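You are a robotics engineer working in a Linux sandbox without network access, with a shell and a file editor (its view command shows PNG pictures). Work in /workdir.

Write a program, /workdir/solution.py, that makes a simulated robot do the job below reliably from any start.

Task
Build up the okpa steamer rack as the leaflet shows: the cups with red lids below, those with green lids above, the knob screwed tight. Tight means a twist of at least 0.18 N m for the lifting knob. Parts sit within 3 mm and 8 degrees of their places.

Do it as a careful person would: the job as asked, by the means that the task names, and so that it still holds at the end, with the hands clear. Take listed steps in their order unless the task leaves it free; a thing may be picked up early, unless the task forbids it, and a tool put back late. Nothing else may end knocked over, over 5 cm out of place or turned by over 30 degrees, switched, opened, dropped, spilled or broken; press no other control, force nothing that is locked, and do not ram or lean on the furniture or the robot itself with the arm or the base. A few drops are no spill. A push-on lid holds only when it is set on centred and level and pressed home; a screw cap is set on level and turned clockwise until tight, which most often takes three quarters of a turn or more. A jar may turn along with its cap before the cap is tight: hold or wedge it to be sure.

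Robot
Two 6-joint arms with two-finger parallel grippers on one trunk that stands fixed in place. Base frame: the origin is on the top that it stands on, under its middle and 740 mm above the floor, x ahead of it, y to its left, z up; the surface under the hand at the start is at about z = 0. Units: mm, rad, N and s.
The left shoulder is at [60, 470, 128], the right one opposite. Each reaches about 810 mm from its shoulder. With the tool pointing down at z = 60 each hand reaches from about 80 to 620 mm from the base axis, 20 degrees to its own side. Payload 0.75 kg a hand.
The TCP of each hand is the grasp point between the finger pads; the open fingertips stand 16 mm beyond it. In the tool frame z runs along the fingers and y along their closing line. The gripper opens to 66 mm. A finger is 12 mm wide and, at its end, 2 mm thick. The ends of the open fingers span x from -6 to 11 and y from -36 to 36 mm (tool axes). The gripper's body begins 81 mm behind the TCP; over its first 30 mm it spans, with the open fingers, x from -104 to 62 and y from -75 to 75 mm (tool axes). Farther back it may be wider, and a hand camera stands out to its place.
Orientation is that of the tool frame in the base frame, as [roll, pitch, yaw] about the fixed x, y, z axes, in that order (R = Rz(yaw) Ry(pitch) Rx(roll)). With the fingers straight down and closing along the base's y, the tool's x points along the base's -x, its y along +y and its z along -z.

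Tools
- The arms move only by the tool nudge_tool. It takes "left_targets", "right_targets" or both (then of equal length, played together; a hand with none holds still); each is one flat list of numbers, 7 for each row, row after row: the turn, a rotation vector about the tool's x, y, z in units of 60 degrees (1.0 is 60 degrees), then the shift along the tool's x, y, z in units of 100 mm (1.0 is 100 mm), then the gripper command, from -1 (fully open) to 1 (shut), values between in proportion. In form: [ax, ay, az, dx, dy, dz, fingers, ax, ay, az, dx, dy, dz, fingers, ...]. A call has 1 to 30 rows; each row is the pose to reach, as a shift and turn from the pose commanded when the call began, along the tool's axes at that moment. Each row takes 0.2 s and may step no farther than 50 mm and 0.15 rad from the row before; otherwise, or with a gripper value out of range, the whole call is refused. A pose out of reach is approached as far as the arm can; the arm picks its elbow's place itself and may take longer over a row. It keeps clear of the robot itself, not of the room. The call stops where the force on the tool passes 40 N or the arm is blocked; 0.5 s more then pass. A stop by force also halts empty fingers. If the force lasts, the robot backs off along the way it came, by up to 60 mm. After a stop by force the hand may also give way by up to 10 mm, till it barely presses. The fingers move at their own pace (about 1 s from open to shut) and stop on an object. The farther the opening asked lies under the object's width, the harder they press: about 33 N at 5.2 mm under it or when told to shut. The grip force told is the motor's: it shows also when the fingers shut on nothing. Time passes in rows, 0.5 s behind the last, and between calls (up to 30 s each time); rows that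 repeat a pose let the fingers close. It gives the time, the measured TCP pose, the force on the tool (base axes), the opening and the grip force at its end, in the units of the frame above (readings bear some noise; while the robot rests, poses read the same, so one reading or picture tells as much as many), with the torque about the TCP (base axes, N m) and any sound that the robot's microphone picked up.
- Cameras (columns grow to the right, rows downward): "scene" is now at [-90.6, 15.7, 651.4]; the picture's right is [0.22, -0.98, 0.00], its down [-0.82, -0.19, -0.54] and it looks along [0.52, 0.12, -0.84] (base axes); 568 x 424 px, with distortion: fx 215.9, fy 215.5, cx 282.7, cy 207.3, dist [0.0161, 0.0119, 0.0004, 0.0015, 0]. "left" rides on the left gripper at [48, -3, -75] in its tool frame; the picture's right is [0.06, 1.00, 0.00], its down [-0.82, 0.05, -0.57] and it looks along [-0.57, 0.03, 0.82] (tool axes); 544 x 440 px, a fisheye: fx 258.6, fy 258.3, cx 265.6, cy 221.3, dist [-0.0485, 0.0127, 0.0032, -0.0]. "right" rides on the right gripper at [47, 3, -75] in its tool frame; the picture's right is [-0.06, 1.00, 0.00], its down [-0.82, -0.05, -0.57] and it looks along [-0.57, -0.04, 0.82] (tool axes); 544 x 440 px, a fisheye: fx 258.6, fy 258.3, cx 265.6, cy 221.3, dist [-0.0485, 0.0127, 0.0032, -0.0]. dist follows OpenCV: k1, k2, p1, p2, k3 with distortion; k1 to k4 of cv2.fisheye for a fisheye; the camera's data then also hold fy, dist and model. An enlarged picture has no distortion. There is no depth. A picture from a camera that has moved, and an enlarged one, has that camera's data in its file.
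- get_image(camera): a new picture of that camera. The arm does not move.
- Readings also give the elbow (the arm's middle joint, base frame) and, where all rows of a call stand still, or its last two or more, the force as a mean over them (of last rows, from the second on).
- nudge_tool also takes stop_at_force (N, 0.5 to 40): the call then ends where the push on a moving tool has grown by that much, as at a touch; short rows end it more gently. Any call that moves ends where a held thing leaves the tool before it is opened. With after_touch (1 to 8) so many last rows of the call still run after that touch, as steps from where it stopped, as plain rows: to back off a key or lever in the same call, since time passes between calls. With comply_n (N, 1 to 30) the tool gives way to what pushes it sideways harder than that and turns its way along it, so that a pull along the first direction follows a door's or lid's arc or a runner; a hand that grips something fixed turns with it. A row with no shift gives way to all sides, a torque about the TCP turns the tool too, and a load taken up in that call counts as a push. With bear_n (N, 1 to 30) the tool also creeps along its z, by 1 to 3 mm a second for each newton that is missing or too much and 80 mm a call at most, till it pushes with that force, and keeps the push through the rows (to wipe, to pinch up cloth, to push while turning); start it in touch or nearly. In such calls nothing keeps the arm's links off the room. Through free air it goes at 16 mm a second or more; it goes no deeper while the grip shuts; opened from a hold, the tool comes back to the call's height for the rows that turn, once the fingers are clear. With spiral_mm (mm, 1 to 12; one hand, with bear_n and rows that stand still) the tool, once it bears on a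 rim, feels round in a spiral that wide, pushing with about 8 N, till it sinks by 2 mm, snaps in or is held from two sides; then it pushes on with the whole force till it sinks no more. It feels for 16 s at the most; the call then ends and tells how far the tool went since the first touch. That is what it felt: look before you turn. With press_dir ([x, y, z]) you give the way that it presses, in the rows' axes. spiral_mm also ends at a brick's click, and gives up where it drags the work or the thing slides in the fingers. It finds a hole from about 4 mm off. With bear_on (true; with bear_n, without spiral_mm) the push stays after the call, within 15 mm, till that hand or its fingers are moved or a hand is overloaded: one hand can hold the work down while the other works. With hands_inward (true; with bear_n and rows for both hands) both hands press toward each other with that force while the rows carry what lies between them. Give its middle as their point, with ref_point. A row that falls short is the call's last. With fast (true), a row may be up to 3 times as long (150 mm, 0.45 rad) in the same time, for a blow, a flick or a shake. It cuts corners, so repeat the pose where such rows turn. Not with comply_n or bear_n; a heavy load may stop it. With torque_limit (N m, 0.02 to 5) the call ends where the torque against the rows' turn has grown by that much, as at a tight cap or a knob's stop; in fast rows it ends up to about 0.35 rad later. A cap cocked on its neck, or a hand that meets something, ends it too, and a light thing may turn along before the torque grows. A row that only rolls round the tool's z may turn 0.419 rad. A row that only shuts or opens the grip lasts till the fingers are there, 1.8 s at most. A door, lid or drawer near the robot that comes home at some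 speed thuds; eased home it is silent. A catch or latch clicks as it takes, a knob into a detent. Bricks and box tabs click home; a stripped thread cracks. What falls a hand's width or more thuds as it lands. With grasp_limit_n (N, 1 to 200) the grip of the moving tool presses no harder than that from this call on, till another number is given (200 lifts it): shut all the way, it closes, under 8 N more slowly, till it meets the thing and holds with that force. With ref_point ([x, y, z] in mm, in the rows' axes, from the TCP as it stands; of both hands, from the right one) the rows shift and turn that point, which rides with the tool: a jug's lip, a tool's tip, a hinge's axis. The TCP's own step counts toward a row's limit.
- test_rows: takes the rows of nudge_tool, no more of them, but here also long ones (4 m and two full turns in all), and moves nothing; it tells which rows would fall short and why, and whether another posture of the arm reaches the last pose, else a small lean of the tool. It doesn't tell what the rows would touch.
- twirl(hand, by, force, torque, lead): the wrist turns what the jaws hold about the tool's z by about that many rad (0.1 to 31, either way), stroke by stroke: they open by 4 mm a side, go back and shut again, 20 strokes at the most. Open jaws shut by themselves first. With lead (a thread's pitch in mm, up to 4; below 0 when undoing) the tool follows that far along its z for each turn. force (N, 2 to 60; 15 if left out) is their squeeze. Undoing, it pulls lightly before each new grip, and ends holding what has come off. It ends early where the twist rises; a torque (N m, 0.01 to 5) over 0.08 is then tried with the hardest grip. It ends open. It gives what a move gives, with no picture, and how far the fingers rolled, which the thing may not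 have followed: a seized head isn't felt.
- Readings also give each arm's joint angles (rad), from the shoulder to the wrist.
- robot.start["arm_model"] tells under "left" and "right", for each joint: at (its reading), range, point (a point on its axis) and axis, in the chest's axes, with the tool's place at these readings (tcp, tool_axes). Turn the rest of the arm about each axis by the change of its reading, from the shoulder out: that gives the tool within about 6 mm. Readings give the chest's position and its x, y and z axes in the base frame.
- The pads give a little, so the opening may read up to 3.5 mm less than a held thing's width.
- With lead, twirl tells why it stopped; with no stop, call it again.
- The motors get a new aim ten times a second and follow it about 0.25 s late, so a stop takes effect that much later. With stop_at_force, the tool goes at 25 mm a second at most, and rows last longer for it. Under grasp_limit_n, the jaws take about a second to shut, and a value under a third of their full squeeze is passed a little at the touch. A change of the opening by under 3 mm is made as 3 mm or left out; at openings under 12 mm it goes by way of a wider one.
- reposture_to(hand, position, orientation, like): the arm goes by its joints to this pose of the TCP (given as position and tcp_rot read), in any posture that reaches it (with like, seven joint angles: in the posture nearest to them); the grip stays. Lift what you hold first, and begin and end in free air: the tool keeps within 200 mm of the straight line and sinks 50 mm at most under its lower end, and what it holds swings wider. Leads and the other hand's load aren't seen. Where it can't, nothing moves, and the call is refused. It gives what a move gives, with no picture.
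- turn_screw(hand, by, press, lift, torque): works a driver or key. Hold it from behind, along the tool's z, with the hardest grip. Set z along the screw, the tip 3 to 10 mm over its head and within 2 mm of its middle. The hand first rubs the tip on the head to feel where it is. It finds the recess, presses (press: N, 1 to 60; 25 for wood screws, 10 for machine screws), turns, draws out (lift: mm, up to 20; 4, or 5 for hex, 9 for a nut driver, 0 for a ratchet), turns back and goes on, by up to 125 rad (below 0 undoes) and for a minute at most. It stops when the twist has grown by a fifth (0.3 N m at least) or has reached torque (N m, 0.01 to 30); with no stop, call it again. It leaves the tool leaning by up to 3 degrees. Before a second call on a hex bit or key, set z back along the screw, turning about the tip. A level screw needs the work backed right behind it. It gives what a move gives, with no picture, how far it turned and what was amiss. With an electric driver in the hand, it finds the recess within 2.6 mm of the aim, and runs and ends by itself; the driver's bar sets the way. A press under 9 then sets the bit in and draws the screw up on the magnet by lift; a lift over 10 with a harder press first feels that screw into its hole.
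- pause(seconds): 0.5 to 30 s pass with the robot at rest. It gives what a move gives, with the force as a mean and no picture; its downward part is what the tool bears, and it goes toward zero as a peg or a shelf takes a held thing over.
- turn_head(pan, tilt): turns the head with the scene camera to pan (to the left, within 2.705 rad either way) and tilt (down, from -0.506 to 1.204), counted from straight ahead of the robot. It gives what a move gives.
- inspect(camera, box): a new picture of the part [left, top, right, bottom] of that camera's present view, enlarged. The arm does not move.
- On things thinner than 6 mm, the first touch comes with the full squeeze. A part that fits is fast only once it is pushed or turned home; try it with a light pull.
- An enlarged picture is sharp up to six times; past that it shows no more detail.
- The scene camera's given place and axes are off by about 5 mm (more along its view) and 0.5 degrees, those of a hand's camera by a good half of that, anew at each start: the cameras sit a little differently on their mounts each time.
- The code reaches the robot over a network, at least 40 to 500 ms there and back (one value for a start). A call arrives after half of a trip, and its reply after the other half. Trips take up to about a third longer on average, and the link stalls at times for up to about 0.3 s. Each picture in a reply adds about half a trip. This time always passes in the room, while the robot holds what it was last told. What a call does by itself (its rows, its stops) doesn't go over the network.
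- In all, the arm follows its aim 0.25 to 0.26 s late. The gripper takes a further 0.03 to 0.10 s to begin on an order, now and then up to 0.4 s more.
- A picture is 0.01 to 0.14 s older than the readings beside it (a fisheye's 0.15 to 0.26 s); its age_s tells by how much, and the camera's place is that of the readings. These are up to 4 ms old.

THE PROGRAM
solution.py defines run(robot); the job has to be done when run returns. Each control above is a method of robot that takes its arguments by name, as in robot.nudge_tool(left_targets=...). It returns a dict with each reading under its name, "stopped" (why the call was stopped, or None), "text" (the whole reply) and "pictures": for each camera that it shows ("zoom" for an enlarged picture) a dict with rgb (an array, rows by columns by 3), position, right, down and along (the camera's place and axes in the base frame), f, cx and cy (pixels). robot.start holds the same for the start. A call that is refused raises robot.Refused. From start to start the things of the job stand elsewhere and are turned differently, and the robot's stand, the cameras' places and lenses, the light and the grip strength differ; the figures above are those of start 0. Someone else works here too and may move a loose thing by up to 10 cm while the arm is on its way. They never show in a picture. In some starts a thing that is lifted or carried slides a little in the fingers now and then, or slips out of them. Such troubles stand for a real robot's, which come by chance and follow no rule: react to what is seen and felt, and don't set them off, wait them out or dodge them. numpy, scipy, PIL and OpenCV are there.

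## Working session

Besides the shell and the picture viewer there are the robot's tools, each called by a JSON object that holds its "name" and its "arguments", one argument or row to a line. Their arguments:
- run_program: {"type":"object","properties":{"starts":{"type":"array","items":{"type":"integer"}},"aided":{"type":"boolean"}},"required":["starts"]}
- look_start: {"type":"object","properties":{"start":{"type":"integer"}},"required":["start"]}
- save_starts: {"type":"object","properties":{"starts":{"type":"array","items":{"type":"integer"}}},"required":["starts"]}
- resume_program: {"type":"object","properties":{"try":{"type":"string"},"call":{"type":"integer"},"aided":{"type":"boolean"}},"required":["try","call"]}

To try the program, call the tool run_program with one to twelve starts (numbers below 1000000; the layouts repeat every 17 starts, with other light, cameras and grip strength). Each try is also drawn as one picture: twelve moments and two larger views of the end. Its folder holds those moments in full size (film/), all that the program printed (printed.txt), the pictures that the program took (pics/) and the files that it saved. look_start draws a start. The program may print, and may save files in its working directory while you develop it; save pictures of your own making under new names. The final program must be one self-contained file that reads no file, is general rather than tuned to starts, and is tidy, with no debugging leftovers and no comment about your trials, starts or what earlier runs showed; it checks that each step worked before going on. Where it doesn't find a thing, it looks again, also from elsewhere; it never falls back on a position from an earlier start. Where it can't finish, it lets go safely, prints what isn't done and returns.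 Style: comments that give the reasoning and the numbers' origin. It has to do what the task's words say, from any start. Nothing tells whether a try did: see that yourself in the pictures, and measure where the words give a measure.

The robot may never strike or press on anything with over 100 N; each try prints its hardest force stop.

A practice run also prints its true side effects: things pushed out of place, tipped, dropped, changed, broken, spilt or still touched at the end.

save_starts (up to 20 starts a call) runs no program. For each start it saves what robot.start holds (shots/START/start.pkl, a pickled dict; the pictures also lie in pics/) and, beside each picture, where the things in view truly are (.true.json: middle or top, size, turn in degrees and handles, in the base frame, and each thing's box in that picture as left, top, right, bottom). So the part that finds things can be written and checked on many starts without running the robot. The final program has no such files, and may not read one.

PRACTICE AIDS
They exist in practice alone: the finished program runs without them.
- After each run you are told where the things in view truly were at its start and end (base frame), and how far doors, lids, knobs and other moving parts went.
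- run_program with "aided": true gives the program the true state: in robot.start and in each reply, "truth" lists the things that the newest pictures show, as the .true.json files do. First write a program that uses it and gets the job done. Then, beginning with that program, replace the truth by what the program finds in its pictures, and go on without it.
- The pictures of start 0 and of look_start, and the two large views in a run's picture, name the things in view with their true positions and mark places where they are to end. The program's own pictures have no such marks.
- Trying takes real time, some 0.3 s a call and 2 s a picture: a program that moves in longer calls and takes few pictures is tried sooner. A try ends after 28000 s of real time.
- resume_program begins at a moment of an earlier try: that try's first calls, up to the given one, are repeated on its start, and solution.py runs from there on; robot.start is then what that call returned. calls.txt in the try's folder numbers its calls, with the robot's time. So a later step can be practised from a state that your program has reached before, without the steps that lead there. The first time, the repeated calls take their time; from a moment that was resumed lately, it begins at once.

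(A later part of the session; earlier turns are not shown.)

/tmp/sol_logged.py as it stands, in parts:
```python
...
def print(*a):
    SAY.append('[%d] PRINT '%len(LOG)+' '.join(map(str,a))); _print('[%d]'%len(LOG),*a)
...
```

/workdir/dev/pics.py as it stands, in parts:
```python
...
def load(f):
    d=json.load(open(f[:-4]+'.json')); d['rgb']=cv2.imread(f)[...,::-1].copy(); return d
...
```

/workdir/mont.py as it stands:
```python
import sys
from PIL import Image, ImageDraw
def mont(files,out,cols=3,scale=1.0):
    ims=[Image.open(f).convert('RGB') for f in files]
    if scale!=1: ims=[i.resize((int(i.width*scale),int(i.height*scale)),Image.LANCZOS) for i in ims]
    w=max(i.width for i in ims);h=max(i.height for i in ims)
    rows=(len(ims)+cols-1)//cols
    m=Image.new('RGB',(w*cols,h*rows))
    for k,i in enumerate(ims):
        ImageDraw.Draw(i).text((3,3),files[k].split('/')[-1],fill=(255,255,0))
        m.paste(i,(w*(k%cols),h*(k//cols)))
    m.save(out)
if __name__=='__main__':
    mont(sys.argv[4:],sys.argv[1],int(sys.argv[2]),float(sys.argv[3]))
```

View /tmp/m2.png

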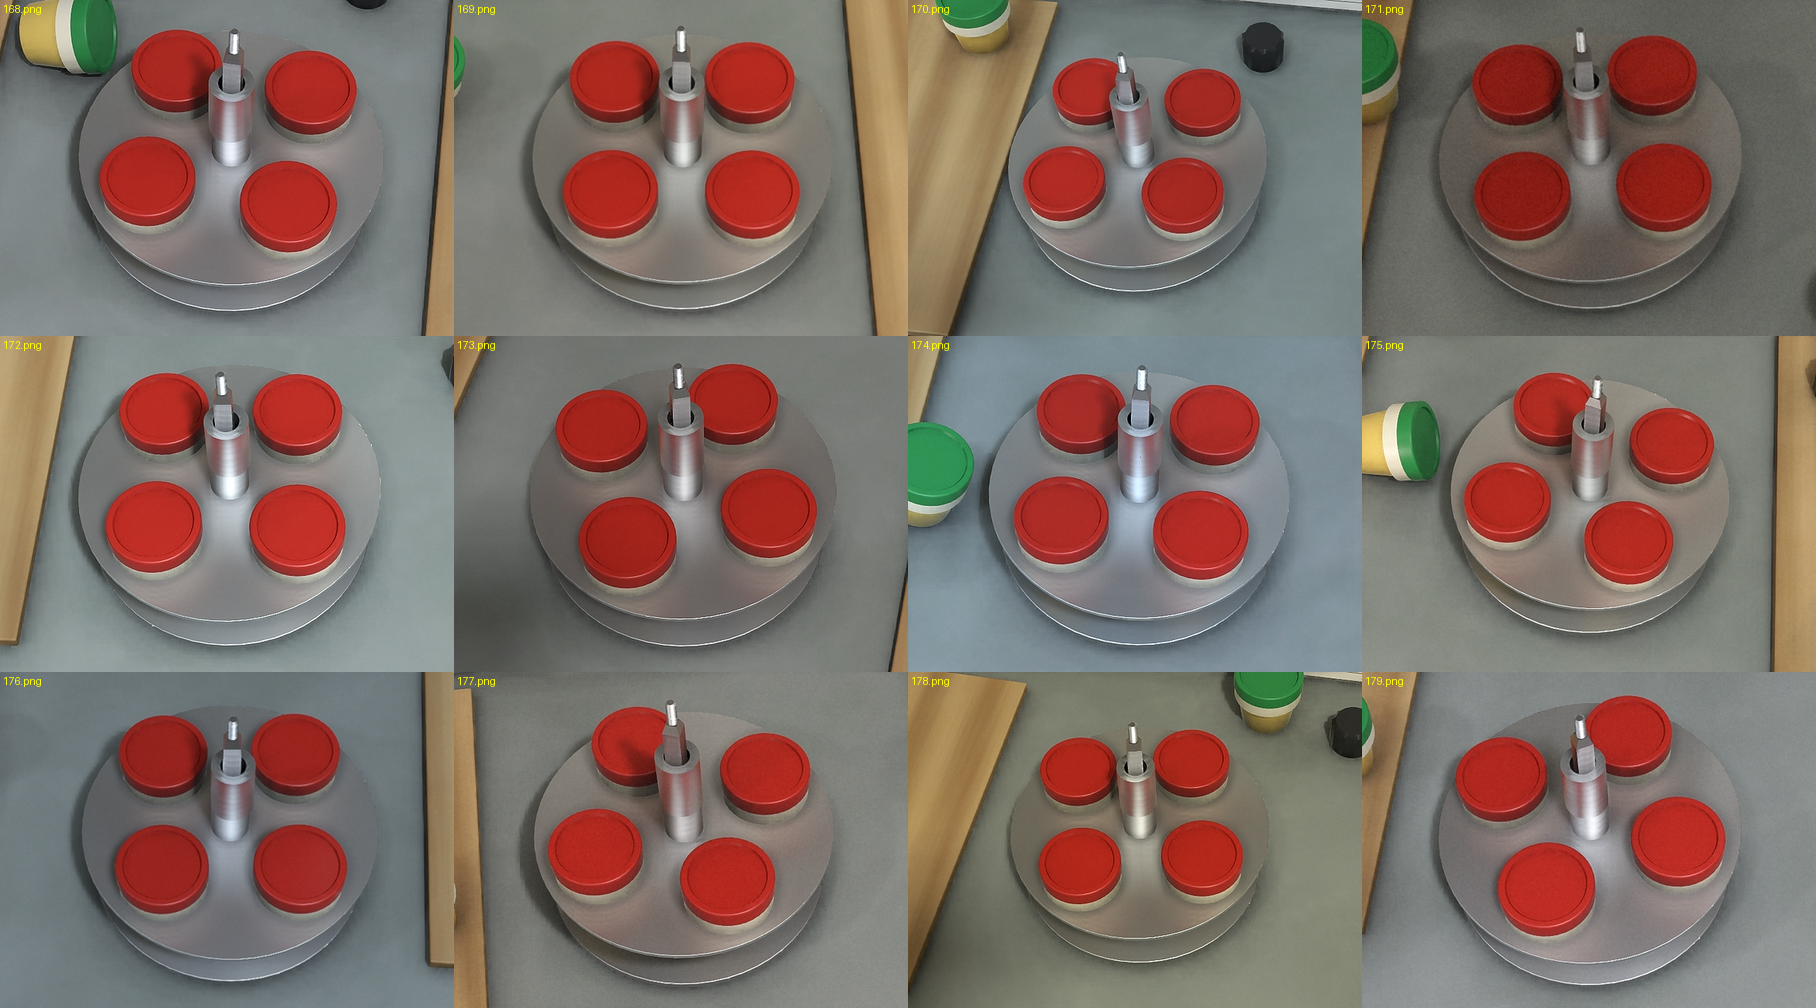

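View /workdir/runs/044_start179/film.png

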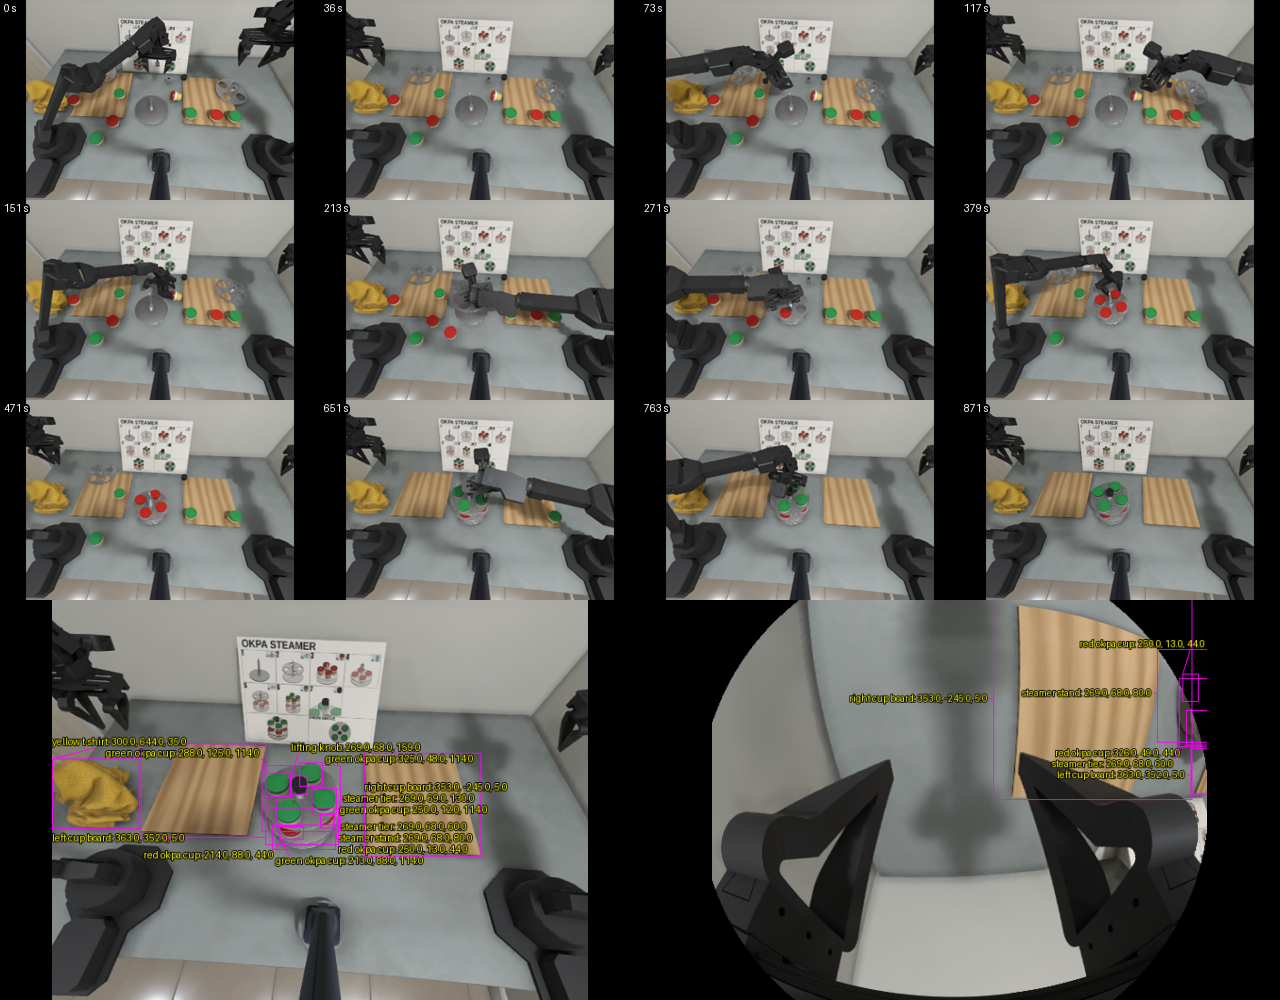

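```bash
cd /workdir && head -c 1200 runs/044_start179/calls.txt; echo; echo ...; tail -n 45 runs/044_start179/calls.txt | cut -c1-220; grep -n "def tighten" -A70 solution.py | head -130
```

```text
1 1.6 s pause
2 2.5 s reposture_to
3 6.6 s nudge_tool
4 8.2 s pause
5 9.1 s reposture_to
6 11.6 s nudge_tool
7 11.8 s inspect
8 12.1 s inspect
9 12.3 s inspect
10 12.6 s inspect
11 12.9 s inspect
12 13.1 s inspect
13 13.4 s inspect
14 13.7 s inspect
15 16.4 s inspect
16 16.8 s inspect
17 17.3 s inspect
18 20.6 s inspect
19 20.9 s inspect
20 21.2 s inspect
21 21.5 s inspect
22 24.7 s inspect
23 25.0 s inspect
24 25.3 s inspect
25 25.6 s inspect
26 30.5 s inspect
27 34.6 s inspect
28 35.0 s inspect
29 35.2 s inspect
30 35.5 s inspect
31 35.8 s inspect
32 36.0 s inspect
33 36.3 s inspect
34 36.6 s inspect
35 36.8 s inspect
36 37.8 s inspect
37 44.9 s inspect
38 48.6 s inspect
39 49.7 s reposture_to
40 51.6 s nudge_tool
41 51.8 s get_image
42 56.3 s nudge_tool
43 56.4 s get_image
44 62.6 s nudge_tool
45 63.7 s nudge_tool
46 63.9 s get_image
47 67.2 s nudge_tool
48 67.3 s get_image
49 72.6 s nudge_tool
50 72.8 s get_image
51 73.9 s inspect
52 78.7 s nudge_tool
53 78.9 s get_image
54 80.1 s inspect
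55 82.9 s nudge_tool
56 83.1 s get_image
57 89.1 s nudge_tool
58 89.3 s inspect
59 89.6 s inspect
60 89.8 s inspect
61 90.1 s inspect
62 90.3 s inspect
63 90.6 s inspect
64 90.8 s inspect
65 9
...
590 757.7 s nudge_tool
591 763.4 s nudge_tool
592 764.4 s nudge_tool
593 767.5 s nudge_tool
594 769.4 s nudge_tool
595 776.0 s nudge_tool
596 777.0 s nudge_tool
597 780.1 s nudge_tool
598 781.6 s nudge_tool
599 787.3 s nudge_tool
600 788.4 s nudge_tool
601 791.4 s nudge_tool
602 793.1 s nudge_tool
603 798.4 s nudge_tool
604 799.5 s nudge_tool
605 802.5 s nudge_tool
606 804.2 s nudge_tool
607 809.5 s nudge_tool
608 810.6 s nudge_tool
609 813.6 s nudge_tool
610 815.3 s nudge_tool
611 821.4 s nudge_tool
612 822.5 s nudge_tool
613 825.6 s nudge_tool
614 827.3 s nudge_tool
615 832.6 s nudge_tool
616 833.7 s nudge_tool
617 836.8 s nudge_tool
618 838.2 s nudge_tool
619 843.5 s nudge_tool
620 844.6 s nudge_tool
621 847.8 s nudge_tool
622 849.5 s nudge_tool
623 851.8 s nudge_tool
624 852.0 s get_image
625 852.3 s inspect
626 854.5 s reposture_to
627 855.9 s nudge_tool
628 861.6 s nudge_tool
629 862.5 s reposture_to
630 863.6 s nudge_tool
631 864.7 s nudge_tool
632 866.6 s nudge_tool
633 870.2 s nudge_tool
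634 870.4 s inspect
1807:    def tighten(self):
1808-        """Runs the knob down its six turns, sees that it bears on the hub, and only then twists it hard."""
1809-        room = self.room
1810-        arm = min(room.arms, key=lambda arm: norm((room.rack[0].pose - arm.foot)[:2, 3]))
1811-        self.straddle(arm)
1812-        if not any(self.stroke(arm, STROKE) and self.knob_is_down(arm) for _ in range(12)):
1813-            for _ in range(int((THREAD_TOP - room.rack[-1].seat[2, 3]) / PITCH * 2 * np.pi / STROKE) + 1):
1814-                self.stroke(arm, -STROKE)       # it may have started askew; undone, it settles on the stud anew
1815-            raise Trouble('the knob does not run down')
1816-        arm.jaws(0)
1817-        twisted = arm.roll(.7, .03, torque_limit=TWIST - .03 * min(room.setbacks, 4))
1818-        arm.jaws(48)
1819-        arm.roll(-arm.q[5])
1820-        if not twisted:
1821-            raise Trouble('the knob, the rack or the grip gave way before the twist was reached')
1822-        self.tight = True
1823-
1824-    def work(self):
1825-        unsure = True
1826-        for _ in range(60):     # 13 steps, and a good allowance for detours and second tries
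1827-            try:
1828-                if unsure:
1829-                    self.look_over()
1830-                    unsure = False
1831-                if self.room.next_kind():
1832-                    self.add_part()
1833-                elif not self.tight:
1834-                    self.tighten()
1835-                else:
1836-                    for arm in self.room.arms:
1837-                        self.park(arm)
1838-                    return self.room.check_rack()
1839-            except (Trouble, self.robot.Refused) as trouble:
1840-                print(f'Looking again: {trouble}.')
1841-                unsure = True
1842-                self.room.setbacks += 1
1843-                if self.room.setbacks > 8:
1844-                    return
1845-
1846-    def leave(self):
1847-        """Lets go safely and takes the hands clear."""
1848-        for arm in self.room.arms:
1849-            try:
1850-                if arm.load:
1851-                    self.put_down(arm)
1852-                self.park(arm)
1853-            except (Trouble, self.robot.Refused) as trouble:
1854-                print(f'The {arm.name} hand could not be cleared: {trouble}.')
1855-
1856-
1857-def run(robot):
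1858-    job = Job(robot)
1859-    job.work()
1860-    job.leave()
1861-    left = job.room.lacking() + ['tightening the knob'] * (not job.tight)
1862-    print('Not done: ' + ', '.join(left) + '.' if left else 'The rack is built and its knob is tight.')
```

```bash
cd /workdir && for d in runs/044_start*; do echo "$d $(md5sum < $d/solution.py | cut -c1-8) stops: $(grep -o -i -E 'stopped[^;]*' $d/calls.txt | sed -E 's/[0-9.]+/N/g' | sort | uniq -c | tr '\n' '|' | cut -c1-400)"; done; md5sum solution.py
```

```text
runs/044_start168 33096da1 stops: 
runs/044_start169 33096da1 stops: 
runs/044_start170 33096da1 stops: 
runs/044_start171 33096da1 stops: 
runs/044_start172 33096da1 stops: 
runs/044_start173 33096da1 stops: 
runs/044_start174 33096da1 stops: 
runs/044_start175 33096da1 stops: 
runs/044_start176 33096da1 stops: 
runs/044_start177 33096da1 stops: 
runs/044_start178 33096da1 stops: 
runs/044_start179 33096da1 stops: 
33096da1e5a775fe6dc51e28e21ac2c7  solution.py
```

```bash
cd /workdir && awk '$2>365 && $2<480' runs/044_start179/calls.txt | awk '{printf "%s:%s:%s ", $1,$2,substr($4,1,3)}'; echo; ls runs/044_start179/pics/*.png | sed 's/.*\///' | sort -n | awk -F_ '$1>300 && $1<450' | tr '\n' ' '
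```

```text
279:369.0:nud 280:369.2:get 281:369.4:ins 282:372.3:nud 283:372.5:get 284:372.8:ins 285:376.0:nud 286:376.2:get 287:376.5:ins 288:379.1:nud 289:380.4:nud 290:381.7:nud 291:383.0:nud 292:384.2:nud 293:384.4:get 294:384.7:ins 295:387.0:nud 296:389.3:nud 297:389.4:get 298:389.7:ins 299:396.5:nud 300:397.3:nud 301:397.5:ins 302:402.1:nud 303:402.3:get 304:402.5:ins 305:404.9:nud 306:405.1:get 307:405.3:ins 308:407.9:nud 309:409.1:nud 310:411.4:nud 311:411.6:get 312:411.9:ins 313:412.2:ins 314:415.3:nud 315:415.5:get 316:415.8:ins 317:418.6:nud 318:420.3:nud 319:420.5:get 320:420.8:ins 321:423.2:nud 322:424.5:nud 323:425.8:nud 324:427.5:nud 325:429.2:nud 326:430.4:nud 327:432.1:nud 328:433.8:nud 329:436.7:nud 330:438.0:nud 331:440.7:nud 332:440.8:get 333:441.1:ins 334:446.9:nud 335:447.1:ins 336:450.9:nud 337:451.1:get 338:451.3:ins 339:453.7:nud 340:453.9:get 341:454.1:ins 342:456.1:nud 343:457.4:nud 344:459.6:nud 345:461.3:pau 346:462.1:rep 347:463.5:nud 348:464.8:nud 349:468.3:nud 350:470.0:pau 351:470.1:ins 352:470.4:ins 353:470.7:ins 354:470.9:ins 355:471.2:ins 356:471.4:ins 357:471.7:ins 358:472.0:ins 359:472.7:ins 360:473.5:ins 361:476.4:ins 362:477.1:ins 363:478.3:rep 
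302_left.png 303_zoom.png 306_left.png 307_zoom.png 311_left.png 312_zoom.png 313_zoom.png 315_left.png 316_zoom.png 318_left.png 319_zoom.png 321_left.png 322_zoom.png 329_left.png 330_zoom.png 333_left.png 334_zoom.png 337_zoom.png 340_right.png 341_zoom.png 343_right.png 344_zoom.png 348_right.png 349_zoom.png 350_zoom.png 352_right.png 353_zoom.png 356_right.png 357_zoom.png 370_right.png 371_zoom.png 374_zoom.png 376_left.png 377_zoom.png 379_left.png 380_zoom.png 390_zoom.png 391_zoom.png 392_zoom.png 394_zoom.png 395_zoom.png 396_zoom.png 397_zoom.png 398_zoom.png 399_zoom.png 400_zoom.png 401_zoom.png 402_zoom.png 405_left.png 406_zoom.png 408_left.png 409_zoom.png 415_left.png 416_zoom.png 417_zoom.png 420_left.png 421_zoom.png 424_left.png 425_zoom.png 443_left.png 444_zoom.png 
```

```bash
cd /workdir && P=runs/044_start179/pics; ls $P/*.png | sed 's/.*\///' | sort -n | awk -F_ '$1>255 && $1<303' | tr '\n' ' '; python3 - <<'E'
import glob,json,os
for f in sorted(glob.glob('/workdir/runs/044_start179/pics/*.json'),key=lambda s:int(os.path.basename(s).split('_')[0]))[130:135]:
    print(f,{k:v for k,v in json.load(open(f)).items() if k in('time_s','age_s','time')})
E
python3 mont.py /tmp/m3.png 4 0.7 $P/329_left.png $P/333_left.png $P/334_zoom.png $P/337_zoom.png $P/374_zoom.png $P/376_left.png $P/379_left.png $P/380_zoom.png $P/390_zoom.png $P/396_zoom.png $P/402_zoom.png $P/405_left.png
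```

```text
256_left.png 257_zoom.png 260_left.png 261_zoom.png 270_zoom.png 273_right.png 274_zoom.png 276_right.png 277_zoom.png 281_right.png 282_zoom.png 283_zoom.png 285_right.png 286_zoom.png 288_right.png 289_zoom.png 292_right.png 293_zoom.png 296_right.png 297_zoom.png 300_zoom.png 302_left.png /workdir/runs/044_start179/pics/261_zoom.json {'age_s': 0.077}
/workdir/runs/044_start179/pics/270_zoom.json {'age_s': 0.102}
/workdir/runs/044_start179/pics/273_right.json {'age_s': 0.195}
/workdir/runs/044_start179/pics/274_zoom.json {'age_s': 0.075}
/workdir/runs/044_start179/pics/276_right.json {'age_s': 0.194}
```

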